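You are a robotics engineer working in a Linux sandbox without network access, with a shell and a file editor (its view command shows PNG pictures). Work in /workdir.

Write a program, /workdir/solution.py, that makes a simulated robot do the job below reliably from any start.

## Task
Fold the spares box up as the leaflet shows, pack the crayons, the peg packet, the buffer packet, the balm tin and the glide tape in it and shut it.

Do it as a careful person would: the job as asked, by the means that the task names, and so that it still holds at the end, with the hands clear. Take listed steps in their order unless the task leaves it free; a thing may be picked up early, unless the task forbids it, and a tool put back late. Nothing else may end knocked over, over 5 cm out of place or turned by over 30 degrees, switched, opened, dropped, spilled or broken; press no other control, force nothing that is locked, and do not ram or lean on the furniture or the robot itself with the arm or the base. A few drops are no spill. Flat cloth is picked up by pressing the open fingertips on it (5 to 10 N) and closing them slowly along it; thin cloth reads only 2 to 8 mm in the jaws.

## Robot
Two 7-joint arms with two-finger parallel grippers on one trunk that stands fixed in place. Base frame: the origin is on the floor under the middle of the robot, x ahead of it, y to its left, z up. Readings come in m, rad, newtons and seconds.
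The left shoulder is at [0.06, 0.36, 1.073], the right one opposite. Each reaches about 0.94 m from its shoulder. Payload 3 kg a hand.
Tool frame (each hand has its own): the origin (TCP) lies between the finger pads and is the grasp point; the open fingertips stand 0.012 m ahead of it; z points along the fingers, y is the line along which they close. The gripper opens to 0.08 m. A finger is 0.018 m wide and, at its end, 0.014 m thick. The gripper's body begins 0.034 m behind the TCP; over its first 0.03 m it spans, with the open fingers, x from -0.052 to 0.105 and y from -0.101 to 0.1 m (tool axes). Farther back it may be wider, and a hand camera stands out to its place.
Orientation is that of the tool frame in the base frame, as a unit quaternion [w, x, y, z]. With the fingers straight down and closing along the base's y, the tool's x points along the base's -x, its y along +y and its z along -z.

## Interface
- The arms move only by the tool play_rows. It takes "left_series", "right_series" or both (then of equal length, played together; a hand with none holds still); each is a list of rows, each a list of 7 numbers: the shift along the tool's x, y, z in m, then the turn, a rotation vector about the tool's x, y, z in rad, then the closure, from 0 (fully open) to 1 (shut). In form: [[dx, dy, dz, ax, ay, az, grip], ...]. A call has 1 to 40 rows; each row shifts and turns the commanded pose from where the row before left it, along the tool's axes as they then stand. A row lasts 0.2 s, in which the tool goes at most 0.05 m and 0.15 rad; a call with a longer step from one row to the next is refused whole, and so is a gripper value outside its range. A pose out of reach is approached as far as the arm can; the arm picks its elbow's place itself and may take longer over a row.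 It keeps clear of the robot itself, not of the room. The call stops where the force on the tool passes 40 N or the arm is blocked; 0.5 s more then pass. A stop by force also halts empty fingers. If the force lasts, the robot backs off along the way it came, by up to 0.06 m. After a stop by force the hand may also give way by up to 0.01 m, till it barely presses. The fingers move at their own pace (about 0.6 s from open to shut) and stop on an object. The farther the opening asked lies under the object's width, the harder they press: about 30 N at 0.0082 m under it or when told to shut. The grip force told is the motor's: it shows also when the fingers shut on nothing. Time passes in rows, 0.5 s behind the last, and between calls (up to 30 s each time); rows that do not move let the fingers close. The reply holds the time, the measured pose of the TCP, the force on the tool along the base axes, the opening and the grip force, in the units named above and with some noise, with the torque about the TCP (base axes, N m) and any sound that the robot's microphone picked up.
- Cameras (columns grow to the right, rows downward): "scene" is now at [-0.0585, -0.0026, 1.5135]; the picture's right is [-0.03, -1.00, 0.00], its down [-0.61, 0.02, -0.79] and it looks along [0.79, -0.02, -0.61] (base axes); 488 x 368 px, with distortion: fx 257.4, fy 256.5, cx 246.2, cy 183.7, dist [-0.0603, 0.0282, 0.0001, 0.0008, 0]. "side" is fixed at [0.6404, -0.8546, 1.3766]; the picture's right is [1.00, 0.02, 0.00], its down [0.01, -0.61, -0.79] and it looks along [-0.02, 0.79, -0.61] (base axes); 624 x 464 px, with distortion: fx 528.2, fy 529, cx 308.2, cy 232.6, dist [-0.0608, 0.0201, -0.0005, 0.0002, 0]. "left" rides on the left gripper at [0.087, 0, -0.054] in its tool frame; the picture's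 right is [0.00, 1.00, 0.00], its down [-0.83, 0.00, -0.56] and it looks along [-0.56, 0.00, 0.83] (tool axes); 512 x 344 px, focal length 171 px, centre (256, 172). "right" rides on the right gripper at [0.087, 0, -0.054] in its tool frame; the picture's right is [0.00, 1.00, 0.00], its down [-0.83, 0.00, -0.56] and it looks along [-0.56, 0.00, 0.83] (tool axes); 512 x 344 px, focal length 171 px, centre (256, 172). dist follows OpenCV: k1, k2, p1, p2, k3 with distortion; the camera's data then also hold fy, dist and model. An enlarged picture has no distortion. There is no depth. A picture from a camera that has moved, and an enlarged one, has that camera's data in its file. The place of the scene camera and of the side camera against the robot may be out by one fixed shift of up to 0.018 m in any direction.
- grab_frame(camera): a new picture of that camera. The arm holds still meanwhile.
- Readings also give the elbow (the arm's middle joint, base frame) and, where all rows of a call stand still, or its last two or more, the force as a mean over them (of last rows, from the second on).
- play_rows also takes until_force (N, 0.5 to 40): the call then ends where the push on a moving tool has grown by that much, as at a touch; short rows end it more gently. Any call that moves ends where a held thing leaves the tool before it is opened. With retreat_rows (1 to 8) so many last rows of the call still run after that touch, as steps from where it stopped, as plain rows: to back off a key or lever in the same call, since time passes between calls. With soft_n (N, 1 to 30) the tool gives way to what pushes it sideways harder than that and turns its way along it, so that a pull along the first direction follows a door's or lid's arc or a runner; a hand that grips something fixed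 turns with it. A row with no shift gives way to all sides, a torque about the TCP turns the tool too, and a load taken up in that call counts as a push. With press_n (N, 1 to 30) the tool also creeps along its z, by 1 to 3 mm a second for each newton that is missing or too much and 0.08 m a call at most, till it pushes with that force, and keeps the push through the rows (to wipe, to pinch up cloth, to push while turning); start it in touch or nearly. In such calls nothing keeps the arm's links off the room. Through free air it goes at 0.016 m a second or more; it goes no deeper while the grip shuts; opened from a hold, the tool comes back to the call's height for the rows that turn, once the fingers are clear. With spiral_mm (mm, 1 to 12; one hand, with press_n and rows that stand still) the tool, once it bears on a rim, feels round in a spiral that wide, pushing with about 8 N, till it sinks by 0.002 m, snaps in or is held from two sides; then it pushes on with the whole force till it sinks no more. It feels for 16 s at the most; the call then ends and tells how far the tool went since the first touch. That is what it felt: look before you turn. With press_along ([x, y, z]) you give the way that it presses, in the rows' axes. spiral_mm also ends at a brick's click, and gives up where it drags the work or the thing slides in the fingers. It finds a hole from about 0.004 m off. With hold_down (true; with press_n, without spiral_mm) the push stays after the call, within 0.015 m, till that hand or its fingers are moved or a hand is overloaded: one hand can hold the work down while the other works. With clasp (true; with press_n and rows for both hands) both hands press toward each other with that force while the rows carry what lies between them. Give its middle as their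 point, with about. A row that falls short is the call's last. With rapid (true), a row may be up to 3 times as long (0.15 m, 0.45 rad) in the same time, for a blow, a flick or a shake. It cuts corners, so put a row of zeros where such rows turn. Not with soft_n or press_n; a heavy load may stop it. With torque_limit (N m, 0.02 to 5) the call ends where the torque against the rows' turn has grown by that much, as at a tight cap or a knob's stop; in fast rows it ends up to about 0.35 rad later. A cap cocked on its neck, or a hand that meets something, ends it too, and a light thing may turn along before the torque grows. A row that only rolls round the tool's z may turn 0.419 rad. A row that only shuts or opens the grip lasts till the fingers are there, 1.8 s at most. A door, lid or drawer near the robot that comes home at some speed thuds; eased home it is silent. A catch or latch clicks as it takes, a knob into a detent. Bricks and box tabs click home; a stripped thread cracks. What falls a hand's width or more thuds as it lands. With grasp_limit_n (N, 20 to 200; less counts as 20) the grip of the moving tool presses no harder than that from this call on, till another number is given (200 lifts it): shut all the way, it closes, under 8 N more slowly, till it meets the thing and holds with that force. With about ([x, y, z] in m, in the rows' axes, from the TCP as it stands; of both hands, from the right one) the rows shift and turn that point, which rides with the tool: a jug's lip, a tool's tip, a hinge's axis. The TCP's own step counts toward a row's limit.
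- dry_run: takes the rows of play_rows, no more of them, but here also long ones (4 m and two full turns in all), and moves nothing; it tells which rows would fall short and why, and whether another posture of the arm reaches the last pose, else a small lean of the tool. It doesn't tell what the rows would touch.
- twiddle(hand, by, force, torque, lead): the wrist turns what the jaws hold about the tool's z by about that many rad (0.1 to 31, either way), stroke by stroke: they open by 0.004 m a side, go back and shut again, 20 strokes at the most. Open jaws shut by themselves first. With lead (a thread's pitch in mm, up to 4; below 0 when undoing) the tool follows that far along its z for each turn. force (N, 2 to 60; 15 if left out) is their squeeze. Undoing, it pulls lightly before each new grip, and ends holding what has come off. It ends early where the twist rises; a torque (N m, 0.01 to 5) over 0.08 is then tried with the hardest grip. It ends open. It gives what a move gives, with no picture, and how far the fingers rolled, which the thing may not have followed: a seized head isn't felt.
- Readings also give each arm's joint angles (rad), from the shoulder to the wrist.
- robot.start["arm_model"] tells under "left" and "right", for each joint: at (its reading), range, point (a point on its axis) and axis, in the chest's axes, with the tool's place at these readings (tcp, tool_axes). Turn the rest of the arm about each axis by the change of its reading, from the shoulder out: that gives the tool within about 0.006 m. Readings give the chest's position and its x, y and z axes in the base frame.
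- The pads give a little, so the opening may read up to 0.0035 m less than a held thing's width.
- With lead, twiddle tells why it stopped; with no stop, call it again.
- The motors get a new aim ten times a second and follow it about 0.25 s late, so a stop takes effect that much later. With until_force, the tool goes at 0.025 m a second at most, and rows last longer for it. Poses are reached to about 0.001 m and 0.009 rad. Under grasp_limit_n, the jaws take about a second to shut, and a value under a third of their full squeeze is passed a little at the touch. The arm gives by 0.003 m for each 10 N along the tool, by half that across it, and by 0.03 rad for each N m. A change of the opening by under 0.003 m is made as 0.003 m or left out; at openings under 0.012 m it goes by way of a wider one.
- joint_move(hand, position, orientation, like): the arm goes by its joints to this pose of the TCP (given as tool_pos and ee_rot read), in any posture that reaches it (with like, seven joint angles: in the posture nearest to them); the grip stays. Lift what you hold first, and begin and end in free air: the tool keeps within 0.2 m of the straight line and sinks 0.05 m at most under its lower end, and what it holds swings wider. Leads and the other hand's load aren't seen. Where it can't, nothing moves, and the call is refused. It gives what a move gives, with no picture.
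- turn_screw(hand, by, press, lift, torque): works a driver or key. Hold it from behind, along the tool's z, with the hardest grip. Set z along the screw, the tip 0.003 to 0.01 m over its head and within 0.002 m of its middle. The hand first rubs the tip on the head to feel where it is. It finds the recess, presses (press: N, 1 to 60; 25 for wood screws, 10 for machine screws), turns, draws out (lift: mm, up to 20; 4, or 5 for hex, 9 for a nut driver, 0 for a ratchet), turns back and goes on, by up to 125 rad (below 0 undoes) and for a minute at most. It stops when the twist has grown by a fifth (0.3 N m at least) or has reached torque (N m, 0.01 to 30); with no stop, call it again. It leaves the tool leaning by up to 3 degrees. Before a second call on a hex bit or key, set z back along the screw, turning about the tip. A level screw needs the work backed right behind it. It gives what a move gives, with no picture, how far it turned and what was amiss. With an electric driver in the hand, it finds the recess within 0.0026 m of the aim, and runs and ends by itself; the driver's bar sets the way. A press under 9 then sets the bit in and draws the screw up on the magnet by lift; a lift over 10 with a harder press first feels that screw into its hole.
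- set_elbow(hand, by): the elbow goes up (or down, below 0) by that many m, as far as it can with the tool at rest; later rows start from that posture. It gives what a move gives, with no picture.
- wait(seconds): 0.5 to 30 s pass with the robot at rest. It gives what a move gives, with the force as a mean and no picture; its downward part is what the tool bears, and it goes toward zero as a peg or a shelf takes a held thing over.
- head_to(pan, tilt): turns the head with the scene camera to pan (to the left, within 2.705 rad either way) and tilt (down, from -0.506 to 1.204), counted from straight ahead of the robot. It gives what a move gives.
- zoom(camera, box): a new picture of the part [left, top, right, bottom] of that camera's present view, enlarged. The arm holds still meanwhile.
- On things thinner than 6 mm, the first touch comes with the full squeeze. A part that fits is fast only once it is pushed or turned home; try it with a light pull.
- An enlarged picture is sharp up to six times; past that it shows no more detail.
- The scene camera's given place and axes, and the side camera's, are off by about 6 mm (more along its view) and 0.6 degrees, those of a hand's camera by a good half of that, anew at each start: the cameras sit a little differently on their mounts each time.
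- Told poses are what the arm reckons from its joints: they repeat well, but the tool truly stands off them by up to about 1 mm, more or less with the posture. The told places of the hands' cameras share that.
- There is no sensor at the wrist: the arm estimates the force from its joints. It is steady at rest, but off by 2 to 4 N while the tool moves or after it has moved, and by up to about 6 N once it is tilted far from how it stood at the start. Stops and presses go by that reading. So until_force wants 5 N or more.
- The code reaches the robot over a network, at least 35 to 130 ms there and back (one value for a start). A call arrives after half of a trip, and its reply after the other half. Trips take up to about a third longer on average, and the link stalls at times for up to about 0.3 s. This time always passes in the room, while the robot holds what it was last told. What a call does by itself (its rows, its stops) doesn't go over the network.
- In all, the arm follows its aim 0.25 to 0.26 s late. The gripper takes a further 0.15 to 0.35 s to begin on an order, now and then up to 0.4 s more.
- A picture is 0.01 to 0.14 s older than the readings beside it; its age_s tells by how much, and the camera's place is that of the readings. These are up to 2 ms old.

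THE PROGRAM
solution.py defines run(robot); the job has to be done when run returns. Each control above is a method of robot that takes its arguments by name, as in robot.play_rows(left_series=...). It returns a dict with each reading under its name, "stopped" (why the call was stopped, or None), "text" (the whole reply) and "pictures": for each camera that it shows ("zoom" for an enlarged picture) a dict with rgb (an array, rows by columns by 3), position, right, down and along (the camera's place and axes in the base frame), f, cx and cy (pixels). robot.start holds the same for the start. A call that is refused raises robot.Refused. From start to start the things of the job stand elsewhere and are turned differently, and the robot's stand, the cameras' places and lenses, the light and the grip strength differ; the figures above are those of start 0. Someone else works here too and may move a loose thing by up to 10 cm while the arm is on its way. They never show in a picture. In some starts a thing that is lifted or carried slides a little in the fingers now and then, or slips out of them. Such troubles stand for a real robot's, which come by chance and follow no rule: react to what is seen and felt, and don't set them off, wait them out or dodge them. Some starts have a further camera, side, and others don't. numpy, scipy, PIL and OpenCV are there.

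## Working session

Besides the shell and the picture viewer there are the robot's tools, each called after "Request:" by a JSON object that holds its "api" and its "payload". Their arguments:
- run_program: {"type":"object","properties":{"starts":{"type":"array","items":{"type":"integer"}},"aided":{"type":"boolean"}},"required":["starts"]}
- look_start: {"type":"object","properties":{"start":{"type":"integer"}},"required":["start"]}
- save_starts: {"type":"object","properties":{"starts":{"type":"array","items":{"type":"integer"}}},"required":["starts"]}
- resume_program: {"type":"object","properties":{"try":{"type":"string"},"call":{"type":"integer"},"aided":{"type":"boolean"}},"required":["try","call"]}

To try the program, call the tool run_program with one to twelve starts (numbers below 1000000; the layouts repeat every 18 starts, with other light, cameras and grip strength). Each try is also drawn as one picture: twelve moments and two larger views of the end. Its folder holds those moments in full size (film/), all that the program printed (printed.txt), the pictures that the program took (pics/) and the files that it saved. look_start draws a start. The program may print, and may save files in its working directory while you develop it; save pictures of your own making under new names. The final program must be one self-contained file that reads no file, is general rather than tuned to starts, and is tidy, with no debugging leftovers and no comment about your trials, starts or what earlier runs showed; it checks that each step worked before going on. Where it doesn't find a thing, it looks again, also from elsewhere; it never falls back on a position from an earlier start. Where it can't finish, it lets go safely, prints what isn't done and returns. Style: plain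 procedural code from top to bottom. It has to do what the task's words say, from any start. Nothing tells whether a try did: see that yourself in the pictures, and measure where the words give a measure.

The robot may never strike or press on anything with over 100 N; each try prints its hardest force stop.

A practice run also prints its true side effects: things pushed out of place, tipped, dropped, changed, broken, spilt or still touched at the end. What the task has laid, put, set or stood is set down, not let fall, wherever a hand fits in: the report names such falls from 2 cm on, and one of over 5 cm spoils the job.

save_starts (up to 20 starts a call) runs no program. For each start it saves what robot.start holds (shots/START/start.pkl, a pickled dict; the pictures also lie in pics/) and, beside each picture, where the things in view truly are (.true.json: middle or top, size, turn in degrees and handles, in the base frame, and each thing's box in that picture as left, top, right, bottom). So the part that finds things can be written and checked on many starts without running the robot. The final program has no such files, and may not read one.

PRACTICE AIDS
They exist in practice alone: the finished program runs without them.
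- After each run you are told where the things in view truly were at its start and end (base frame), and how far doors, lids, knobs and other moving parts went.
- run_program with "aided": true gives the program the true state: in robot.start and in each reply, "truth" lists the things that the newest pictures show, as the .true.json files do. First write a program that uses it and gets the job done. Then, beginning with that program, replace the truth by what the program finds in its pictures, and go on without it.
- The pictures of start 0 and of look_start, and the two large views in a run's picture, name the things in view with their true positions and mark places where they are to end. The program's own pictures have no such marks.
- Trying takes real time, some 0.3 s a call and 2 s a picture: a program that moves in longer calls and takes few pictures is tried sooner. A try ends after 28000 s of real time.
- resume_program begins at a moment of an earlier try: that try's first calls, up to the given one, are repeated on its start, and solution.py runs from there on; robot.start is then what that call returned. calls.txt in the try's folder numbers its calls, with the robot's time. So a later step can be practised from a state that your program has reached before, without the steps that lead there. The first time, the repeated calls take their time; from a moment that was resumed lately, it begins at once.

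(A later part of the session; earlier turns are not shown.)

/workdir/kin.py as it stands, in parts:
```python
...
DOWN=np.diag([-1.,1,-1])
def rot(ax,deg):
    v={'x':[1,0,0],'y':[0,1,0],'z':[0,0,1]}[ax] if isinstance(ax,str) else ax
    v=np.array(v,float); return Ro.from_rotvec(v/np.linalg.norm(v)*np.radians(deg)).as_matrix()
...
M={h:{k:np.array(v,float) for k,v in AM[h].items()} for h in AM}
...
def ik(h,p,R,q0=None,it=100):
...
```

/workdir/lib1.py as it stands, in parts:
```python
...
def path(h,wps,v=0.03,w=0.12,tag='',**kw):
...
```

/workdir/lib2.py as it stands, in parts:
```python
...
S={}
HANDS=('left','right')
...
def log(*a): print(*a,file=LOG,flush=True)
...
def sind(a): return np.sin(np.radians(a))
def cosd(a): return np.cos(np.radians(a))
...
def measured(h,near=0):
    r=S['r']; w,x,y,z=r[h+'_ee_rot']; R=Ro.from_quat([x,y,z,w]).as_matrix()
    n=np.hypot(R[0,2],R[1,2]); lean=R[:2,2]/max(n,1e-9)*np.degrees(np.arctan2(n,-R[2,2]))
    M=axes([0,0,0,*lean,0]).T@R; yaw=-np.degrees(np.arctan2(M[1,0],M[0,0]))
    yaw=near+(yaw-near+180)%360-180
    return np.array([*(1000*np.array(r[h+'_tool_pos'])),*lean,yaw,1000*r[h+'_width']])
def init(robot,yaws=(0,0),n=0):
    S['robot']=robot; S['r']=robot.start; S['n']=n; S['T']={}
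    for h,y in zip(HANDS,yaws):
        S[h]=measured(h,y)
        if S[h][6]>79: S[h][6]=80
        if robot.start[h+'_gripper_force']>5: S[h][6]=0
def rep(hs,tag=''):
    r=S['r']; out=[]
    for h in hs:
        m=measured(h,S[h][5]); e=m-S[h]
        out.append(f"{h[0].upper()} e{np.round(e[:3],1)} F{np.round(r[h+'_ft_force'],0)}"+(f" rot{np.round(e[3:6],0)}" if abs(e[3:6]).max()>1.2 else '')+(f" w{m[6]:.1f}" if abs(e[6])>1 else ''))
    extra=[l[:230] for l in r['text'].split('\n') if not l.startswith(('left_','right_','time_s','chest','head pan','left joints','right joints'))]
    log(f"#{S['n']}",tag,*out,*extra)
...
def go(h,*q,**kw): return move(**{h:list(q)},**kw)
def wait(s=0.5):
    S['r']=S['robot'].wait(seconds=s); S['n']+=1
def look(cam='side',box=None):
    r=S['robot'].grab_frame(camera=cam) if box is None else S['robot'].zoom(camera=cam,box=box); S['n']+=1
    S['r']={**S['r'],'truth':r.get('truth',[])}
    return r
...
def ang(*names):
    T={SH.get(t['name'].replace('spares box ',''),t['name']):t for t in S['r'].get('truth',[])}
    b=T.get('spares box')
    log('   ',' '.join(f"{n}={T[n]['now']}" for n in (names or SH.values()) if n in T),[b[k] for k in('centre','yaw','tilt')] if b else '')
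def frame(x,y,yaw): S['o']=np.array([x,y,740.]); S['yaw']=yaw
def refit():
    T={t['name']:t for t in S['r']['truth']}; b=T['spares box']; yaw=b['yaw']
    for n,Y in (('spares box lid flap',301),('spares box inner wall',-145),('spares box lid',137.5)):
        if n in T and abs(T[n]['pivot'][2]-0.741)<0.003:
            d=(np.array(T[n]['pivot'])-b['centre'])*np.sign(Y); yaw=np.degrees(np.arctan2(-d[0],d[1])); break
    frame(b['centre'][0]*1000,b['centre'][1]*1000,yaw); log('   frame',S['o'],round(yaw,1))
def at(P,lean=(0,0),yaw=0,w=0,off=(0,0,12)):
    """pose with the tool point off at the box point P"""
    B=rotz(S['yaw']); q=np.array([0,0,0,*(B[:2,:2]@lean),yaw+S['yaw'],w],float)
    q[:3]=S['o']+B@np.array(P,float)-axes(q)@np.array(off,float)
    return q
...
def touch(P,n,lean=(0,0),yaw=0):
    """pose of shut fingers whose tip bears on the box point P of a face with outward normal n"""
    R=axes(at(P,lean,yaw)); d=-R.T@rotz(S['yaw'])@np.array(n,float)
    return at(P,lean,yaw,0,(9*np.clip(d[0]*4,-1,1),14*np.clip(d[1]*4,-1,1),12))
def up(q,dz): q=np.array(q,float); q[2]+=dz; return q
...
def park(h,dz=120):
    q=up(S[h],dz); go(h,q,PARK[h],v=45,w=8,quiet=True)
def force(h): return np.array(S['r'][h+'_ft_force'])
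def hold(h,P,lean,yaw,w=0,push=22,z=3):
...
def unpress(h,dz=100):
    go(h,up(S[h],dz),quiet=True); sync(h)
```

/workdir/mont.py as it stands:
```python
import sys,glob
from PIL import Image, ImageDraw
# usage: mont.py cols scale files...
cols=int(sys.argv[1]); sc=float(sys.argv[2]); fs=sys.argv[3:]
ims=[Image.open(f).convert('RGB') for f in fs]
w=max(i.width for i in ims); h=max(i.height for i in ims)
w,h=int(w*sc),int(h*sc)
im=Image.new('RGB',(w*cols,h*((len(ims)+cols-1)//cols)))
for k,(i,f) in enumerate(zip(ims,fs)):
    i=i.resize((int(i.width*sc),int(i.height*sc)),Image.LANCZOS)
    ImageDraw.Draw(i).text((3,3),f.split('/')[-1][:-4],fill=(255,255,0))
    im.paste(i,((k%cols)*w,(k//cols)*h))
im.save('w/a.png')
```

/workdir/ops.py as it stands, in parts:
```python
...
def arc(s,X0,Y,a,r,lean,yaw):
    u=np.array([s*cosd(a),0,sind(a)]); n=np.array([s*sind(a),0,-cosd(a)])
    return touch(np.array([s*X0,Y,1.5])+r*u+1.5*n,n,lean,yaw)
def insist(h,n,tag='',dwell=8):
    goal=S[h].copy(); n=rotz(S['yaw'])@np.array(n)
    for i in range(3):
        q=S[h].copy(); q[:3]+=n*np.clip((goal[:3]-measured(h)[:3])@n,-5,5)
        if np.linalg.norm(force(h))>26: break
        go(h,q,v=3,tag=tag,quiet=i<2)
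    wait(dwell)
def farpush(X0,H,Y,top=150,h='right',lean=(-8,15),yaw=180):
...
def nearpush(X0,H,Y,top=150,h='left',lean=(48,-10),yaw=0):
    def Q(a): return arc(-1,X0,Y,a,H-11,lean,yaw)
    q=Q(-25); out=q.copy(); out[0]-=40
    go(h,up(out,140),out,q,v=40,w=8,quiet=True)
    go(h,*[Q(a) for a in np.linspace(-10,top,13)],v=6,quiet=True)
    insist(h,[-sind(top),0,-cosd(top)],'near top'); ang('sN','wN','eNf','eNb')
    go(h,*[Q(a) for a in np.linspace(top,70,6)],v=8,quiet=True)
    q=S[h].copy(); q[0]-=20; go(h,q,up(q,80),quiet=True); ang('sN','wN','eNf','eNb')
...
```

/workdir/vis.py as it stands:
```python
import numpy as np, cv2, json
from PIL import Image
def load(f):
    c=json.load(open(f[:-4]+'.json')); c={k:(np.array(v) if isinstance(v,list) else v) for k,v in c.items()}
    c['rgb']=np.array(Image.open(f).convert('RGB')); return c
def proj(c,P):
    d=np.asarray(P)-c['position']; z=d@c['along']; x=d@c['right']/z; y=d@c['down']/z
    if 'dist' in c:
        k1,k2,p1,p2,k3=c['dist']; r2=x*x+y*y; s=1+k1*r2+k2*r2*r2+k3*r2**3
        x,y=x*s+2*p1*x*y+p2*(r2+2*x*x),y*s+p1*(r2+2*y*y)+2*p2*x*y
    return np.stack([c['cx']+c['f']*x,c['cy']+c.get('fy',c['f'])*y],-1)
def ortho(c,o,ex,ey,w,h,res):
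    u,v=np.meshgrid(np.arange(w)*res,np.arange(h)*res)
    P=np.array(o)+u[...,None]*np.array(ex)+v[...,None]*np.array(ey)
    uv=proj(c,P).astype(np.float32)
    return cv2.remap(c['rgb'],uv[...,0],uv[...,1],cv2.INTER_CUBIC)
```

```bash
cd /workdir; ./L 250
```

```text
runs/034_start2
[583.8 -36.7 801.3 0.82 -10.462 -89.023 80. ] [ 584.5 -210.7 770.7 0.002 -0.229 0.917 0. ]
#142 L e[0. 0. 0.] F[0. 1. 1.] R e[0. 0. 0.] F[-0. 4. 3.] w9.2
#143 -3 4 R e[0.5 0. 3. ] F[-6. 2. 13.] w9.2
 h1=90.0 h2=69.6 h3=110.5 sN=88.8 sF=89.3 [[0.584, -0.127, 0.741], 1.0, 0]
18.7 16.7
#144 -6 4 R e[0.5 0.1 6. ] F[-6. 1. 19.] w9.2
 h1=90.1 h2=69.7 h3=110.3 sN=88.8 sF=89.3 [[0.584, -0.127, 0.741], 1.0, 0]
18.7 17.4
#145 -9 4 R e[1.1 0.4 7.6] F[-6. 0. 21.] w9.2
 h1=90.2 h2=71.2 h3=108.9 sN=88.9 sF=89.3 [[0.584, -0.127, 0.741], 1.0, 0]
17.3 17.2
#146 -12 4 R e[1.5 0.3 7.3] F[-2. 1. 20.] w9.2
 h1=90.0 h2=73.0 h3=107.2 sN=88.9 sF=89.3 [[0.584, -0.127, 0.742], 1.0, 0]
14.0 17.6
#147 -15 4 R e[1.4 0.5 7. ] F[-2. 2. 20.] w9.2
 h1=90.0 h2=74.2 h3=106.1 sN=88.9 sF=89.4 [[0.584, -0.127, 0.742], 1.0, 0]
10.7 17.5
#148 -15 9 R e[1.3 0. 6.9] F[0. 2. 2.]
 h1=90.0 h2=74.0 h3=106.3 sN=89.0 sF=89.5 [[0.584, -0.128, 0.742], 1.0, 0]
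10.6 38.8
#149 -15 11 R e[1.2 0. 6.9] F[-0. 2. 2.]
 h1=89.7 h2=73.0 h3=105.9 sN=89.0 sF=89.5 [[0.584, -0.128, 0.741], 1.0, 0]
10.6 0.1
#150 R e[ 1.2 0. -1.1] F[0. 2. 2.]
#151 R e[ 0.6 0. -1.2] F[1. 1. 2.]
 h1=89.7 h2=73.0 h3=105.9 sN=89.0 sF=89.5 [[0.584, -0.128, 0.741], 1.0, 0]
```

```bash
cd /workdir; cat lib2.py ops.py > solution.py; cat >> solution.py <<'E'
def run(robot):
    init(robot,(-90,0),151); frame(584,-128,1.0); log(S['left'],S['right']); rep(HANDS)
    h='right'
    def Q(dz,w,dy=0): q=q0.copy(); q[2]=752+dz; q[6]=w; q[1]+=dy; return q
    q0=S[h].copy()
    for dz in (10,8,6,4,2,0,-2,-4):
        go(h,Q(dz,30),v=3,tag=f'{dz}'); ang(*N); log(round(measured(h)[2]-752,1))
        if 'click' in S['r']['text'] or force(h)[2]>32: break
    go(h,up(S[h],80)); ang(*N); look('right')
E
```

```text
(no output)
```

Request:
{"api": "resume_program", "payload": {"try": "034_start2", "call": 151, "aided": true}}

```text
start 2: the program ran to its end; ended at 374 s after 7 calls; force stops 0; side effects: spares box right back ear is still touched; spares box left back ear is still touched; picture: runs/035_start2/film.png
truly, at the start (base frame, m): spares box middle [0.697, -0.125, 0.741], turned 2.0 degrees; crayons middle [0.639, 0.299, 0.749], turned 6.0 degrees; spares box inside top [0.697, -0.123, 0.743], turned 2.0 degrees; peg packet middle [0.811, 0.279, 0.75], turned -116.0 degrees; buffer packet middle [0.607, -0.393, 0.749], turned -69.0 degrees; balm tin middle [0.718, -0.372, 0.75], turned -72.0 degrees; glide tape middle [0.816, -0.428, 0.749], turned -102.0 degrees; spares box lid flap middle [0.688, 0.197, 0.741], turned to 0.0 degrees (shut 90.0, open 0.0); spares box lid middle [0.691, 0.094, 0.741], turned to 0.0 degrees (shut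 90.0, open 0.0); spares box left lid wing middle [0.579, 0.094, 0.741], turned to 0.0 degrees (shut 90.0, open 0.0); spares box right lid wing middle [0.802, 0.101, 0.741], turned to 0.0 degrees (shut 90.0, open 0.0); spares box left front ear middle [0.578, -0.241, 0.741], turned to -0.0 degrees (shut 90.0, open 0.0); spares box back wall middle [0.694, -0.013, 0.741], turned to -0.0 degrees (shut 90.0, open 0.0); spares box left back ear middle [0.572, -0.017, 0.741], turned to 0.0 degrees (shut 90.0, open 0.0); spares box right back ear middle [0.816, -0.01, 0.741], turned to 0.0 degrees (shut 90.0, open 0.0); spares box inner wall middle [0.702, -0.294, 0.741], turned to -0.0 degrees (shut 90.0, open 0.0)
truly, at the end (base frame, m): spares box middle [0.584, -0.128, 0.741], turned 1.0 degrees; crayons middle [0.639, 0.299, 0.749], turned 6.0 degrees; spares box inside top [0.584, -0.126, 0.743], turned 1.0 degrees; peg packet middle [0.811, 0.279, 0.75], turned -116.0 degrees; buffer packet middle [0.607, -0.393, 0.749], turned -69.0 degrees; balm tin middle [0.718, -0.372, 0.75], turned -72.0 degrees; glide tape middle [0.816, -0.428, 0.749], turned -102.0 degrees; spares box wall top middle [0.586, -0.211, 0.793], turned to 80.5 degrees (shut 90.0, open 0.0); spares box back wall middle [0.583, -0.016, 0.741], turned to -0.0 degrees (shut 90.0, open 0.0); spares box inner wall middle [0.586, -0.208, 0.769], turned to 98.6 degrees (shut 90.0, open 0.0); spares box front wall middle [0.586, -0.215, 0.767], turned to 89.5 degrees (shut 90.0, open 0.0); spares box right back ear middle [0.651, -0.04, 0.767], turned to 83.3 degrees (shut 90.0, open 0.0); spares box left back ear middle [0.515, -0.043, 0.768], turned to 85.6 degrees (shut 90.0, open 0.0); spares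 box left front ear middle [0.518, -0.212, 0.768], turned to 89.6 degrees (shut 90.0, open 0.0); spares box right side middle [0.681, -0.126, 0.767], turned to 89.5 degrees (shut 90.0, open 0.0); spares box left side middle [0.487, -0.129, 0.767], turned to 88.8 degrees (shut 90.0, open 0.0)
truly, parts that move: spares box lid flap turns from 90 (shut) to 0 (open) degrees: 0 at the start, 0 to 0 on the way, 0 at the end; spares box lid turns from 90 (shut) to 0 (open) degrees: 0 at the start, 0 to 0 on the way, 0 at the end; spares box left lid wing turns from 90 (shut) to 0 (open) degrees: 0 at the start, 0 to 0 on the way, 0 at the end; spares box right lid wing turns from 90 (shut) to 0 (open) degrees: 0 at the start, 0 to 0 on the way, 0 at the end; spares box left front ear turns from 90 (shut) to 0 (open) degrees: -0 at the start, -0 to 89.6 on the way, 89.6 at the end; spares box back wall turns from 90 (shut) to 0 (open) degrees: -0 at the start, -0 to -0 on the way, -0 at the end; spares box left back ear turns from 90 (shut) to 0 (open) degrees: 0 at the start, 0 to 87.4 on the way, 85.6 at the end; spares box right back ear turns from 90 (shut) to 0 (open) degrees: 0 at the start, 0 to 86.5 on the way, 83.3 at the end
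```

```bash
cd /workdir; ./L 250
```

```text
runs/035_start2
[583.9 -36.6 801.2 0.82 -10.462 -89.023 80. ] [ 585. -210.8 762.5 0.229 0.002 1.146 30.2 ]
#151 L e[0. 0. 0.] F[0. 1. 1.] R e[0. 0. 0.] F[1. 1. 2.]
#152 10 R e[0. 0. 0.5] F[1. 1. 2.]
 h1=89.7 h2=73.0 h3=105.9 sN=89.0 sF=89.5 [[0.584, -0.128, 0.741], 1.0, 0]
10.5
#153 8 R e[0.3 0.2 1.8] F[0. 1. 6.]
 h1=89.7 h2=73.5 h3=105.4 sN=88.9 sF=89.5 [[0.584, -0.128, 0.741], 1.0, 0]
9.8
#154 6 R e[0.4 0.4 3.6] F[-1. 0. 9.]
 h1=89.8 h2=74.9 h3=104.1 sN=88.8 sF=89.5 [[0.584, -0.128, 0.741], 1.0, 0]
9.6
#155 4 R e[0.4 0.4 5.1] F[-2. 1. 13.]
 h1=89.6 h2=79.8 h3=99.3 sN=88.8 sF=89.5 [[0.584, -0.128, 0.741], 1.0, 0]
9.1
#156 2 R e[0.4 0.6 7. ] F[-3. 0. 17.] heard: click, click
 h1=89.7 h2=80.5 h3=98.6 sN=88.8 sF=89.5 [[0.584, -0.128, 0.741], 1.0, 0]
9.0
#157 R e[-0.4 -0.4 0.7] F[0. 2. 1.]
 h1=89.5 h2=80.5 h3=98.6 sN=88.8 sF=89.5 [[0.584, -0.128, 0.741], 1.0, 0]
```

```bash
cd /workdir; ls runs/002_start2/pics | head -30; python3 - <<'E'
import glob,json
for f in sorted(glob.glob('runs/002_start2/pics/*zoom.json')):
    c=json.load(open(f)); print(f,c['position'],c['along'],c['f'])
E
```

```text
000_left.json
000_left.png
000_right.json
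000_right.png
000_scene.json
000_scene.png
000_side.json
000_side.png
001_zoom.json
001_zoom.png
002_zoom.json
002_zoom.png
003_zoom.json
003_zoom.png
004_zoom.json
004_zoom.png
005_zoom.json
005_zoom.png
006_zoom.json
006_zoom.png
007_zoom.json
007_zoom.png
runs/002_start2/pics/001_zoom.json [-0.0654, -0.0104, 1.5017] [0.7141, -0.0754, -0.6959] 1169.8
runs/002_start2/pics/002_zoom.json [-0.0654, -0.0104, 1.5017] [0.7141, -0.0754, -0.6959] 2325.3
runs/002_start2/pics/003_zoom.json [-0.0654, -0.0104, 1.5017] [0.7141, -0.0754, -0.6959] 2325.3
runs/002_start2/pics/004_zoom.json [-0.0654, -0.0104, 1.5017] [0.7141, -0.0754, -0.6959] 2359.2
runs/002_start2/pics/005_zoom.json [-0.0654, -0.0104, 1.5017] [0.7141, -0.0754, -0.6959] 2359.2
runs/002_start2/pics/006_zoom.json [-0.0654, -0.0104, 1.5017] [0.7141, -0.0754, -0.6959] 777.3
runs/002_start2/pics/007_zoom.json [0.52, -1.0648, 1.6893] [0.1292, 0.7095, -0.6928] 1194.0
```

View /workdir/runs/002_start2/pics/001_zoom.png

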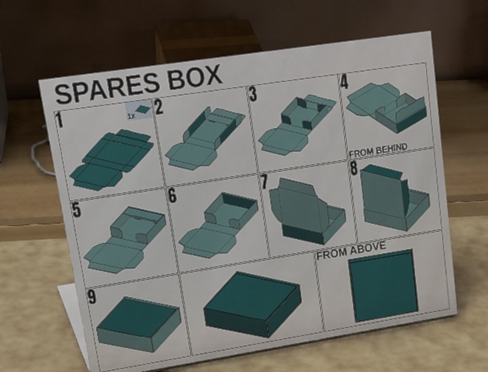

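```bash
cd /workdir; python3 mont.py 2 1.0 runs/002_start2/pics/004_zoom.png runs/002_start2/pics/005_zoom.png
```

```text
(no output)
```

View /workdir/w/a.png

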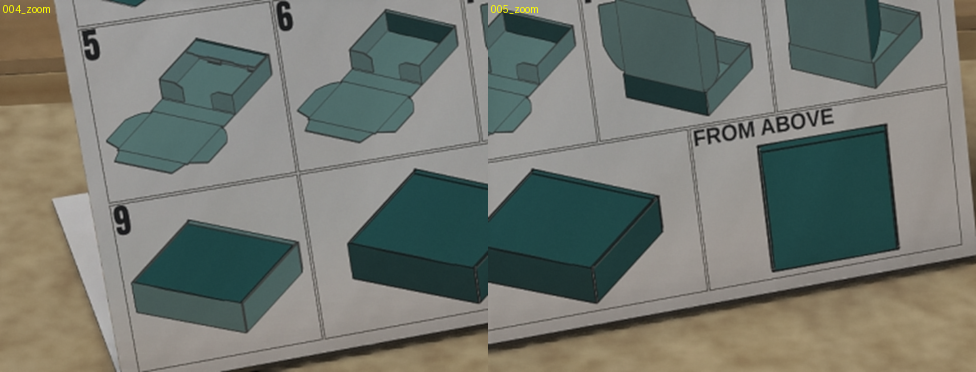

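```bash
cd /workdir; cat >> ops.py <<'E'
L=('h4','h5','flap','wN','wF')
def yarc(e,Y0,X,a,r,lean,yaw,z0=1.5):
    u=np.array([0,e*cosd(a),sind(a)]); n=np.array([0,e*sind(a),-cosd(a)])
    return touch(np.array([X,Y0,z0])+r*u+1.5*n,n,lean,yaw)
def edgelift(Y0,X,r,top,h='left',lean=(20,-40),yaw=-90,dwell=4):
    def Q(a): return yarc(1,Y0,X,a,r,lean,yaw)
    q=Q(0); q[2]-=12; out=q.copy(); out[0]-=25; out[1]+=25
    go(h,up(out,140),out,v=40,w=8,quiet=True); go(h,q,v=6,quiet=True)
    go(h,*[Q(a) for a in np.linspace(0,top,9)],v=8,tag='lift top'); wait(dwell); ang(*L)
    go(h,*[Q(a) for a in np.linspace(top-10,top*0.4,5)],v=12,quiet=True)
    q=S[h].copy(); q[1]+=25; go(h,q,up(q,100),quiet=True); ang(*L)
def flappush(top=150,h='left',lean=(0,-20),yaw=-90):
    def Q(a):
        if a<70:
            e=np.array([0,301+44*cosd(a)+1.5*sind(a),1.5+44*sind(a)-1.5*cosd(a)])
            return at(e,lean,yaw,0,(-9,0,12-min(12,e[2]-6)))
        return yarc(1,301,0,a,33,lean,yaw)
    q=Q(25); out=q.copy(); out[1]+=12
    go(h,up(out,100),up(out,10),v=40,w=8,quiet=True); go(h,out,q,v=4,quiet=True)
    go(h,*[Q(a) for a in (35,45,55,65,80,90,100)],*[Q(a) for a in np.linspace(110,top,5)],v=5,quiet=True)
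    insist(h,[0,sind(top),-cosd(top)],'flap top'); ang(*L)
    go(h,*[Q(a) for a in np.linspace(top,75,6)],v=8,quiet=True)
    q=S[h].copy(); q[1]+=10; go(h,q,up(q,60),quiet=True); ang(*L)
E
cat lib2.py ops.py > solution.py; cat >> solution.py <<'E'
def run(robot):
    init(robot,(-90,0),158); frame(584,-128,1.0)
    park('left',100)
    hold('right',(-15,208),(15,0),0,70)
    farpush(92,42,255,130,'left',(-8,-15),-180)
    go('left',up(S['left'],60),quiet=True); unpress('right',130); park('right',0); refit()
    hold('left',(25,245),(8,0),-180,70)
    nearpush(92,42,215,130,'right',(48,10),0)
    unpress('left',130); go('left',at([0,330,170],(0,-10),-90),quiet=True); refit()
    hold('right',(0,175),(0,15),90,70)
    edgelift(301,-80,34,70)
    flappush()
    unpress('right',100); refit()
    hold('right',(0,-10),(0,0),90,70)
    edgelift(86.5,-84,205,88,dwell=8)
    unpress('right',130); park('right',0); park('left',0); look('side'); ang()
E
```

```text
(no output)
```

Request:
{"api": "resume_program", "payload": {"try": "035_start2", "call": 158, "aided": true}}

```text
start 2: the program crashed; ended at 428 s after 25 calls; force stops 0; side effects: spares box lid is still touched; picture: runs/036_start2/film.png
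truly, at the start (base frame, m): spares box middle [0.697, -0.125, 0.741], turned 2.0 degrees; crayons middle [0.639, 0.299, 0.749], turned 6.0 degrees; spares box inside top [0.697, -0.123, 0.743], turned 2.0 degrees; peg packet middle [0.811, 0.279, 0.75], turned -116.0 degrees; buffer packet middle [0.607, -0.393, 0.749], turned -69.0 degrees; balm tin middle [0.718, -0.372, 0.75], turned -72.0 degrees; glide tape middle [0.816, -0.428, 0.749], turned -102.0 degrees; spares box lid flap middle [0.688, 0.197, 0.741], turned to 0.0 degrees (shut 90.0, open 0.0); spares box lid middle [0.691, 0.094, 0.741], turned to 0.0 degrees (shut 90.0, open 0.0); spares box left lid wing middle [0.579, 0.094, 0.741], turned to 0.0 degrees (shut 90.0, open 0.0); spares box right lid wing middle [0.802, 0.101, 0.741], turned to 0.0 degrees (shut 90.0, open 0.0); spares box left front ear middle [0.578, -0.241, 0.741], turned to -0.0 degrees (shut 90.0, open 0.0); spares box back wall middle [0.694, -0.013, 0.741], turned to -0.0 degrees (shut 90.0, open 0.0); spares box left back ear middle [0.572, -0.017, 0.741], turned to 0.0 degrees (shut 90.0, open 0.0); spares box right back ear middle [0.816, -0.01, 0.741], turned to 0.0 degrees (shut 90.0, open 0.0); spares box inner wall middle [0.702, -0.294, 0.741], turned to -0.0 degrees (shut 90.0, open 0.0)
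truly, at the end (base frame, m): spares box middle [0.583, -0.129, 0.742], turned 1.0 degrees; crayons middle [0.639, 0.299, 0.749], turned 6.0 degrees; spares box inside top [0.583, -0.127, 0.743], turned 1.0 degrees; peg packet middle [0.811, 0.279, 0.75], turned -116.0 degrees; buffer packet middle [0.607, -0.393, 0.749], turned -69.0 degrees; balm tin middle [0.718, -0.372, 0.75], turned -72.0 degrees; glide tape middle [0.816, -0.428, 0.749], turned -102.0 degrees; spares box lid middle [0.58, 0.091, 0.741], turned to 0.0 degrees (shut 90.0, open 0.0); spares box right lid wing middle [0.676, 0.096, 0.761], turned to 77.5 degrees (shut 90.0, open 0.0); spares box lid flap middle [0.578, 0.193, 0.741], turned to 0.1 degrees (shut 90.0, open 0.0); spares box back wall middle [0.581, -0.016, 0.741], turned to -0.0 degrees (shut 90.0, open 0.0); spares box left lid wing middle [0.468, 0.092, 0.741], turned to 0.0 degrees (shut 90.0, open 0.0); spares box right back ear middle [0.65, -0.041, 0.767], turned to 83.3 degrees (shut 90.0, open 0.0); spares box left back ear middle [0.513, -0.044, 0.768], turned to 85.5 degrees (shut 90.0, open 0.0); spares box left side middle [0.486, -0.13, 0.767], turned to 88.8 degrees (shut 90.0, open 0.0); spares box right side middle [0.68, -0.127, 0.767], turned to 89.5 degrees (shut 90.0, open 0.0)
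truly, parts that move: spares box lid flap turns from 90 (shut) to 0 (open) degrees: 0 at the start, 0 to 0.1 on the way, 0.1 at the end; spares box lid turns from 90 (shut) to 0 (open) degrees: 0 at the start, 0 to 0 on the way, 0 at the end; spares box left lid wing turns from 90 (shut) to 0 (open) degrees: 0 at the start, 0 to 0 on the way, 0 at the end; spares box right lid wing turns from 90 (shut) to 0 (open) degrees: 0 at the start, 0 to 133.4 on the way, 77.5 at the end; spares box left front ear turns from 90 (shut) to 0 (open) degrees: -0 at the start, -0 to 89.6 on the way, 89.6 at the end; spares box back wall turns from 90 (shut) to 0 (open) degrees: -0 at the start, -0 to -0 on the way, -0 at the end; spares box left back ear turns from 90 (shut) to 0 (open) degrees: 0 at the start, 0 to 85.6 on the way, 85.5 at the end; spares box right back ear turns from 90 (shut) to 0 (open) degrees: 0 at the start, 0 to 83.3 on the way, 83.3 at the end
stopped
```

```bash
cd /workdir; ./L 250
```

```text
runs/036_start2
#164 hold F0[-0. 2. 5.] R e[ 1.9 1.4 11.6] F[-1. -1. 28.]
#167 far 40 L e[4.2 2.8 3.5] F[12. 3. 4.]
 sF=89.5 wF=37.7 [[0.584, -0.128, 0.742], 1.0, 0]
#171 far top L e[0.7 2.4 0.2] F[3. 4. 4.]
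 sF=89.5 wF=131.8 eFb=83.3 [[0.584, -0.128, 0.742], 1.0, 0]
 sF=89.5 wF=77.5 eFb=83.3 [[0.584, -0.128, 0.742], 1.0, 0]
 frame [ 583. -129. 740.] 1.0
#182 hold F0[0. 1. 1.] L e[ 3.5 -1.2 10.5] F[-0. 2. 22.]
#183 R e[-39.3 -18.3 145.1] F[1. 3. 8.] rot[-2. -1. -0.] r hand out of reach, approached as far as the arm can: row 13 (row 13: the arm would meet the other arm; short by 0.019 m and 0.035 rad)
```

```bash
cd /workdir; cat lib2.py ops.py > solution.py; cat >> solution.py <<'E'
def run(robot):
    init(robot,(-180,0),177); frame(583.5,-129,1.0)
    hold('left',(25,255),(8,-8),-180,60)
    nearpush(92,42,200,130,'right',(48,12),0)
    go('right',at([-150,50,200],(20,10),0),quiet=True)
    unpress('left',130); go('left',at([0,330,170],(0,-10),-90),quiet=True); refit()
    hold('right',(0,175),(0,15),90,70)
    edgelift(301,-80,34,70)
    flappush()
    unpress('right',100); refit()
    hold('right',(0,-10),(0,0),90,70)
    edgelift(86.5,-84,205,88,dwell=8)
    unpress('right',130); park('right',0); park('left',0); look('side'); ang()
E
```

```text
(no output)
```

Request:
{"api": "resume_program", "payload": {"try": "036_start2", "call": 177, "aided": true}}

```text
start 2: the program crashed; ended at 450 s after 13 calls; force stops 0; side effects: spares box lid is still touched; picture: runs/037_start2/film.png
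truly, at the start (base frame, m): spares box middle [0.697, -0.125, 0.741], turned 2.0 degrees; crayons middle [0.639, 0.299, 0.749], turned 6.0 degrees; spares box inside top [0.697, -0.123, 0.743], turned 2.0 degrees; peg packet middle [0.811, 0.279, 0.75], turned -116.0 degrees; buffer packet middle [0.607, -0.393, 0.749], turned -69.0 degrees; balm tin middle [0.718, -0.372, 0.75], turned -72.0 degrees; glide tape middle [0.816, -0.428, 0.749], turned -102.0 degrees; spares box lid flap middle [0.688, 0.197, 0.741], turned to 0.0 degrees (shut 90.0, open 0.0); spares box lid middle [0.691, 0.094, 0.741], turned to 0.0 degrees (shut 90.0, open 0.0); spares box left lid wing middle [0.579, 0.094, 0.741], turned to 0.0 degrees (shut 90.0, open 0.0); spares box right lid wing middle [0.802, 0.101, 0.741], turned to 0.0 degrees (shut 90.0, open 0.0); spares box left front ear middle [0.578, -0.241, 0.741], turned to -0.0 degrees (shut 90.0, open 0.0); spares box back wall middle [0.694, -0.013, 0.741], turned to -0.0 degrees (shut 90.0, open 0.0); spares box left back ear middle [0.572, -0.017, 0.741], turned to 0.0 degrees (shut 90.0, open 0.0); spares box right back ear middle [0.816, -0.01, 0.741], turned to 0.0 degrees (shut 90.0, open 0.0); spares box inner wall middle [0.702, -0.294, 0.741], turned to -0.0 degrees (shut 90.0, open 0.0)
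truly, at the end (base frame, m): spares box middle [0.598, -0.129, 0.741], turned 3.0 degrees; crayons middle [0.639, 0.299, 0.749], turned 6.0 degrees; spares box inside top [0.598, -0.127, 0.743], turned 3.0 degrees; peg packet middle [0.811, 0.279, 0.75], turned -116.0 degrees; buffer packet middle [0.607, -0.393, 0.749], turned -69.0 degrees; balm tin middle [0.718, -0.372, 0.75], turned -72.0 degrees; glide tape middle [0.816, -0.428, 0.749], turned -102.0 degrees; spares box lid middle [0.585, 0.09, 0.741], turned to -0.0 degrees (shut 90.0, open 0.0); spares box lid flap middle [0.579, 0.192, 0.742], turned to 1.4 degrees (shut 90.0, open 0.0); spares box right lid wing middle [0.681, 0.099, 0.761], turned to 77.5 degrees (shut 90.0, open 0.0); spares box left lid wing middle [0.487, 0.088, 0.76], turned to 72.7 degrees (shut 90.0, open 0.0); spares box back wall middle [0.592, -0.017, 0.741], turned to -0.0 degrees (shut 90.0, open 0.0); spares box left back ear middle [0.525, -0.048, 0.768], turned to 85.5 degrees (shut 90.0, open 0.0); spares box right back ear middle [0.661, -0.038, 0.767], turned to 83.3 degrees (shut 90.0, open 0.0); spares box left side middle [0.501, -0.135, 0.767], turned to 88.8 degrees (shut 90.0, open 0.0); spares box right side middle [0.695, -0.123, 0.767], turned to 89.5 degrees (shut 90.0, open 0.0)
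truly, parts that move: spares box lid flap turns from 90 (shut) to 0 (open) degrees: 0 at the start, 0 to 1.4 on the way, 1.4 at the end; spares box lid turns from 90 (shut) to 0 (open) degrees: 0 at the start, -0.1 to 0 on the way, -0 at the end; spares box left lid wing turns from 90 (shut) to 0 (open) degrees: 0 at the start, 0 to 123.2 on the way, 72.7 at the end; spares box right lid wing turns from 90 (shut) to 0 (open) degrees: 0 at the start, 0 to 133.4 on the way, 77.5 at the end; spares box left front ear turns from 90 (shut) to 0 (open) degrees: -0 at the start, -0 to 89.6 on the way, 89.6 at the end; spares box back wall turns from 90 (shut) to 0 (open) degrees: -0 at the start, -0 to -0 on the way, -0 at the end; spares box left back ear turns from 90 (shut) to 0 (open) degrees: 0 at the start, 0 to 85.6 on the way, 85.5 at the end; spares box right back ear turns from 90 (shut) to 0 (open) degrees: 0 at the start, 0 to 83.3 on the way, 83.3 at the end
stopped
```

```bash
cd /workdir; ./L 250
```

```text
runs/037_start2
#182 hold F0[ 0. 1. -0.] L e[ 2.4 -1. 10. ] F[ 1. 0. 19.]
#187 near top R e[-0.3 -0.5 -0. ] F[-6. 1. 5.]
 sN=88.8 wN=123.2 eNb=85.5 [[0.598, -0.129, 0.742], 3.0, 0]
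#190 R e[ 1.9 -1.1 -21. ] F[2. 2. 4.] r hand out of reach, approached as far as the arm can: row 4 (row 4: the arm would meet the other arm; short by 0.02 m and 0.0 rad)
```

```bash
cd /workdir; cat >> ops.py <<'E'
def nearpush2(X0,H,Y,top,h,holder,lean=(48,0),yaw=0):
    def Q(a): return arc(-1,X0,Y,a,H-11,lean,yaw)
    q=Q(-25); out=q.copy(); out[0]-=40
    go(h,up(out,140),out,v=40,w=8,quiet=True)
    hold(*holder)
    go(h,q,*[Q(a) for a in np.linspace(-10,top,13)],v=6,quiet=True)
    insist(h,[-sind(top),0,-cosd(top)],'near top'); ang('sN','wN','eNf','eNb')
    go(h,*[Q(a) for a in np.linspace(top,60,6)],v=8,quiet=True)
    unpress(holder[0],130); go(holder[0],at([0,330 if h=='right' else -200,200],(0,0),holder[3]/2),quiet=True)
    q=S[h].copy(); q[0]-=20; go(h,q,up(q,120),quiet=True); ang('sN','wN','eNf','eNb')
E
cat lib2.py ops.py > solution.py; cat >> solution.py <<'E'
def run(robot):
    init(robot,(-180,0),177); frame(583.5,-129,1.0)
    go('left',at([0,330,200],(0,0),-180),quiet=True)
    nearpush2(92,42,215,135,'right',('left',(25,250),(8,-5),-180,60))
    refit()
    hold('right',(0,175),(0,15),90,70)
    edgelift(301,-80,34,70)
    flappush()
    unpress('right',100); refit()
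    hold('right',(0,-10),(0,0),90,70)
    edgelift(86.5,-84,205,88,dwell=8)
    unpress('right',130); park('right',0); park('left',0); look('side'); ang()
E
```

```text
(no output)
```

Request:
{"api": "resume_program", "payload": {"try": "036_start2", "call": 177, "aided": true}}

```text
start 2: the program crashed; ended at 425 s after 2 calls; force stops 0; side effects: none; picture: runs/038_start2/film.png
truly, at the start (base frame, m): spares box middle [0.697, -0.125, 0.741], turned 2.0 degrees; crayons middle [0.639, 0.299, 0.749], turned 6.0 degrees; spares box inside top [0.697, -0.123, 0.743], turned 2.0 degrees; peg packet middle [0.811, 0.279, 0.75], turned -116.0 degrees; buffer packet middle [0.607, -0.393, 0.749], turned -69.0 degrees; balm tin middle [0.718, -0.372, 0.75], turned -72.0 degrees; glide tape middle [0.816, -0.428, 0.749], turned -102.0 degrees; spares box lid flap middle [0.688, 0.197, 0.741], turned to 0.0 degrees (shut 90.0, open 0.0); spares box lid middle [0.691, 0.094, 0.741], turned to 0.0 degrees (shut 90.0, open 0.0); spares box left lid wing middle [0.579, 0.094, 0.741], turned to 0.0 degrees (shut 90.0, open 0.0); spares box right lid wing middle [0.802, 0.101, 0.741], turned to 0.0 degrees (shut 90.0, open 0.0); spares box left front ear middle [0.578, -0.241, 0.741], turned to -0.0 degrees (shut 90.0, open 0.0); spares box back wall middle [0.694, -0.013, 0.741], turned to -0.0 degrees (shut 90.0, open 0.0); spares box left back ear middle [0.572, -0.017, 0.741], turned to 0.0 degrees (shut 90.0, open 0.0); spares box right back ear middle [0.816, -0.01, 0.741], turned to 0.0 degrees (shut 90.0, open 0.0); spares box inner wall middle [0.702, -0.294, 0.741], turned to -0.0 degrees (shut 90.0, open 0.0)
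truly, at the end (base frame, m): spares box middle [0.583, -0.129, 0.742], turned 1.0 degrees; crayons middle [0.639, 0.299, 0.749], turned 6.0 degrees; spares box inside top [0.583, -0.127, 0.743], turned 1.0 degrees; peg packet middle [0.811, 0.279, 0.75], turned -116.0 degrees; buffer packet middle [0.607, -0.393, 0.749], turned -69.0 degrees; balm tin middle [0.718, -0.372, 0.75], turned -72.0 degrees; glide tape middle [0.816, -0.428, 0.749], turned -102.0 degrees; spares box left lid wing middle [0.468, 0.092, 0.742], turned to 0.0 degrees (shut 90.0, open 0.0); spares box left back ear middle [0.513, -0.044, 0.768], turned to 85.5 degrees (shut 90.0, open 0.0); spares box lid middle [0.58, 0.091, 0.741], turned to 0.0 degrees (shut 90.0, open 0.0); spares box back wall middle [0.581, -0.016, 0.742], turned to -0.0 degrees (shut 90.0, open 0.0); spares box lid flap middle [0.578, 0.193, 0.742], turned to 0.0 degrees (shut 90.0, open 0.0); spares box left side middle [0.486, -0.13, 0.767], turned to 88.8 degrees (shut 90.0, open 0.0); spares box right lid wing middle [0.676, 0.096, 0.761], turned to 77.5 degrees (shut 90.0, open 0.0); spares box right back ear middle [0.65, -0.041, 0.767], turned to 83.3 degrees (shut 90.0, open 0.0); spares box inner wall middle [0.585, -0.208, 0.769], turned to 98.6 degrees (shut 90.0, open 0.0)
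truly, parts that move: spares box lid flap turns from 90 (shut) to 0 (open) degrees: 0 at the start, 0 to 0 on the way, 0 at the end; spares box lid turns from 90 (shut) to 0 (open) degrees: 0 at the start, 0 to 0 on the way, 0 at the end; spares box left lid wing turns from 90 (shut) to 0 (open) degrees: 0 at the start, 0 to 0 on the way, 0 at the end; spares box right lid wing turns from 90 (shut) to 0 (open) degrees: 0 at the start, 0 to 77.5 on the way, 77.5 at the end; spares box left front ear turns from 90 (shut) to 0 (open) degrees: -0 at the start, -0 to -0 on the way, -0 at the end; spares box back wall turns from 90 (shut) to 0 (open) degrees: -0 at the start, -0 to -0 on the way, -0 at the end; spares box left back ear turns from 90 (shut) to 0 (open) degrees: 0 at the start, 0 to 85.5 on the way, 85.5 at the end; spares box right back ear turns from 90 (shut) to 0 (open) degrees: 0 at the start, 0 to 83.3 on the way, 83.3 at the end
stopped
```

```bash
cd /workdir; ./L 250
```

```text
runs/038_start2
#179 R e[ 1.3 -1.8 22.2] F[1. 4. 8.] r hand out of reach, approached as far as the arm can: row 17 (row 17: joint 1, 2 at its end (1 is at the shoulder); short by 0.024 m and 0.0 rad)
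```

```bash
cd /workdir; cat kin.py; python3 - <<'E'
import pickle,numpy as np,cv2
from vis import *
ims=[]
for s in range(18):
    st=pickle.load(open(f'shots/{s}/start.pkl','rb'))
    c={k:(np.array(v) if isinstance(v,(list,tuple)) else v) for k,v in st['pictures']['scene'].items()}
    im=ortho(c,(1.1,0.65,0.74),(0,-1,0),(-1,0,0),325,175,0.004).copy()
    for x in (0.5,0.55): cv2.line(im,(0,int((1.1-x)/0.004)),(20,int((1.1-x)/0.004)),(255,0,0)); cv2.line(im,(305,int((1.1-x)/0.004)),(325,int((1.1-x)/0.004)),(255,0,0))
    cv2.putText(im,str(s),(3,14),0,0.5,(255,255,0)); ims.append(im)
ims+= [ims[0]*0]*2
Image.fromarray(np.vstack([np.hstack(ims[i:i+4]) for i in range(0,20,4)])).save('w/a.png')
print(st.keys(), st['pictures']['scene'].keys())
E
```

```text
import numpy as np, pickle
from scipy.spatial.transform import Rotation as Ro
np.set_printoptions(precision=3,suppress=True,linewidth=200)
ST=pickle.load(open('/workdir/shots/2/start.pkl','rb')); AM=ST['arm_model']
CH=np.array([0,0,1.073])
DOWN=np.diag([-1.,1,-1])
def rot(ax,deg):
    v={'x':[1,0,0],'y':[0,1,0],'z':[0,0,1]}[ax] if isinstance(ax,str) else ax
    v=np.array(v,float); return Ro.from_rotvec(v/np.linalg.norm(v)*np.radians(deg)).as_matrix()
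def rod(a,t):
    K=np.array([[0,-a[2],a[1]],[a[2],0,-a[0]],[-a[1],a[0],0]]); return np.eye(3)+np.sin(t)*K+(1-np.cos(t))*K@K
M={h:{k:np.array(v,float) for k,v in AM[h].items()} for h in AM}
for h in M:
    M[h]['axis']/=np.linalg.norm(M[h]['axis'],axis=1)[:,None]
def fk(h,q):
    m=M[h]; R=np.eye(3); t=np.zeros(3); P=[];A=[]
    for i in range(7):
        P.append(R@m['point'][i]+t); A.append(R@m['axis'][i])
        Ri=rod(m['axis'][i],q[i]-m['at'][i]); t=R@(m['point'][i]-Ri@m['point'][i])+t; R=R@Ri
    p=R@m['tcp']+t
    P=np.array(P);A=np.array(A)
    J=np.vstack([np.cross(A,p-P).T,A.T])
    return p+CH,R@m['tool_axes'].T,J,P+CH
def ik(h,p,R,q0=None,it=100):
    m=M[h]; q=np.array(m['at'] if q0 is None else q0,float); lo,hi=m['range'].T
    for k in range(it):
        pc,Rc,J,P=fk(h,q)
        e=np.r_[p-pc,0.3*Ro.from_matrix(R@Rc.T).as_rotvec()]
        if np.linalg.norm(e)<2e-4: break
        J=J*np.array([1,1,1,.3,.3,.3])[:,None]
        w=np.ones(7)
        for _ in range(2):
            Jw=J*w; dq=w*(Jw.T@np.linalg.solve(Jw@Jw.T+4e-4*np.eye(6),e))
            w=np.where(((q<=lo+1e-6)&(dq<0))|((q>=hi-1e-6)&(dq>0)),0,w)
        q=np.clip(q+dq*min(1,0.25/np.abs(dq).max()),lo,hi)
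    return q,np.linalg.norm(e)
def tilt(az,t,yaw=0):
    "fingers lean by t deg toward azimuth az"
    a=np.radians(az); return rot([np.sin(a),-np.cos(a),0],t)@rot('z',yaw)@DOWN
if __name__=='__main__':
    for h,pts in (('right',[(0.5,-0.12,0.74),(0.65,-0.25,0.77),(0.65,-0.1,0.77),(0.8,-0.12,0.76)]),('left',[(0.5,-0.08,0.74),(0.65,0,0.77),(0.65,-0.15,0.77),(0.65,0.2,0.77),(0.8,-0.05,0.76)])):
        for p in pts:
            out=[]
            for az in range(0,360,45):
                q=None;last=None
                for t in range(0,95,5):
                    q,e=ik(h,np.array(p),tilt(az,t),q,40)
                    if e<1e-3: last=t; first=t if 'f%d'%az not in locals() else first
                    elif last is not None: break
                out.append((az,last))
            print(h,p,out)
dict_keys(['stopped', 'text', 'time_s', 'left_tool_pos', 'left_ee_rot', 'left_ft_force', 'left_wrist_torque', 'left_width', 'left_gripper_force', 'left_joint angles', 'left_elbow', 'right_tool_pos', 'right_ee_rot', 'right_ft_force', 'right_wrist_torque', 'right_width', 'right_gripper_force', 'right_joint angles', 'right_elbow', 'chest position', 'chest axes', 'head pan, tilt', 'pictures', 'arm_model']) dict_keys(['position', 'right', 'down', 'along', 'f', 'cx', 'cy', 'fy', 'dist', 'model', 'age_s', 'rgb'])
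```

View /workdir/w/a.png

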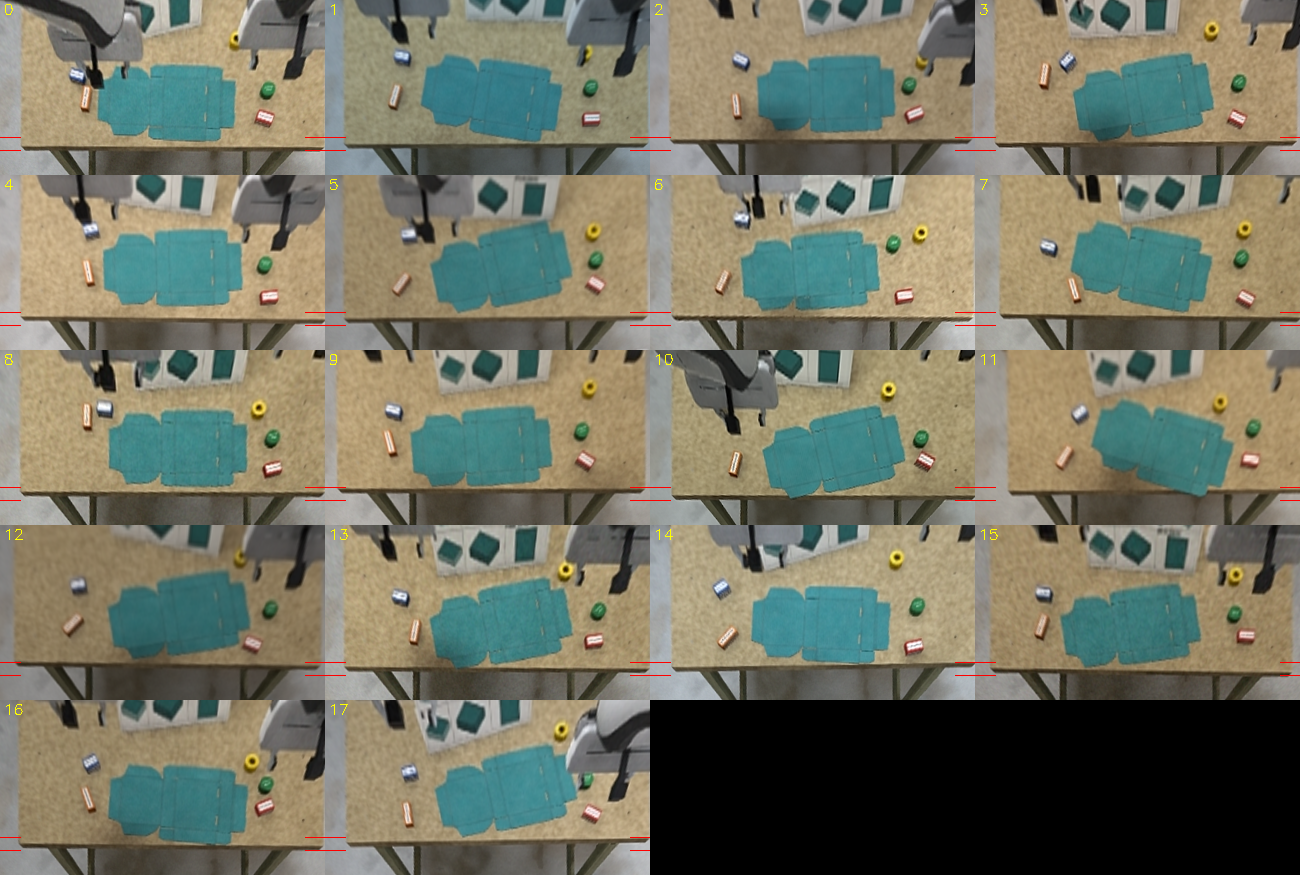

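```bash
cd /workdir; cat > w/map.py <<'E'
import sys; sys.path.insert(0,'/workdir')
from kin import *
def axes(lx,ly,yaw): return Ro.from_rotvec([ly,-lx,0],degrees=True).as_matrix()@rot('z',yaw)@DOWN
for x in (0.42,0.45,0.48):
  for ly in (0,-15):
    out=[]
    for y in (-0.15,-0.1,-0.05,0,0.05,0.1,0.15,0.2):
        q=None;last=None;lim=''
        for t in range(0,75,3):
            q,e=ik('left',np.array([x,y,0.74]),axes(t,ly,0),q,60)
            if e<1e-3: last=t
            elif last is not None:
                lo,hi=M['left']['range'].T; lim=''.join(str(i+1) for i in range(7) if q[i]<lo[i]+1e-3 or q[i]>hi[i]-1e-3); break
        out.append(f'{y}:{last}({lim})')
    print(x,ly,*out)
E
python3 w/map.py
```

```text
0.42 0 -0.15:72() -0.1:72() -0.05:72() 0:72() 0.05:72() 0.1:42(6) 0.15:30(6) 0.2:24(6)
0.42 -15 -0.15:66(27) -0.1:66(2) -0.05:72() 0:30(6) 0.05:21(6) 0.1:18(6) 0.15:15(6) 0.2:15(6)
0.45 0 -0.15:72() -0.1:72() -0.05:72() 0:69(2) 0.05:72() 0.1:42(6) 0.15:30(6) 0.2:24(6)
0.45 -15 -0.15:66(27) -0.1:72() -0.05:72() 0:30(6) 0.05:24(6) 0.1:21(6) 0.15:18(6) 0.2:18(6)
0.48 0 -0.15:72() -0.1:72() -0.05:69(27) 0:69() 0.05:72() 0.1:42(6) 0.15:33(6) 0.2:27(6)
0.48 -15 -0.15:66(2) -0.1:72() -0.05:72() 0:33(6) 0.05:27(6) 0.1:24(6) 0.15:21(6) 0.2:21(6)
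```

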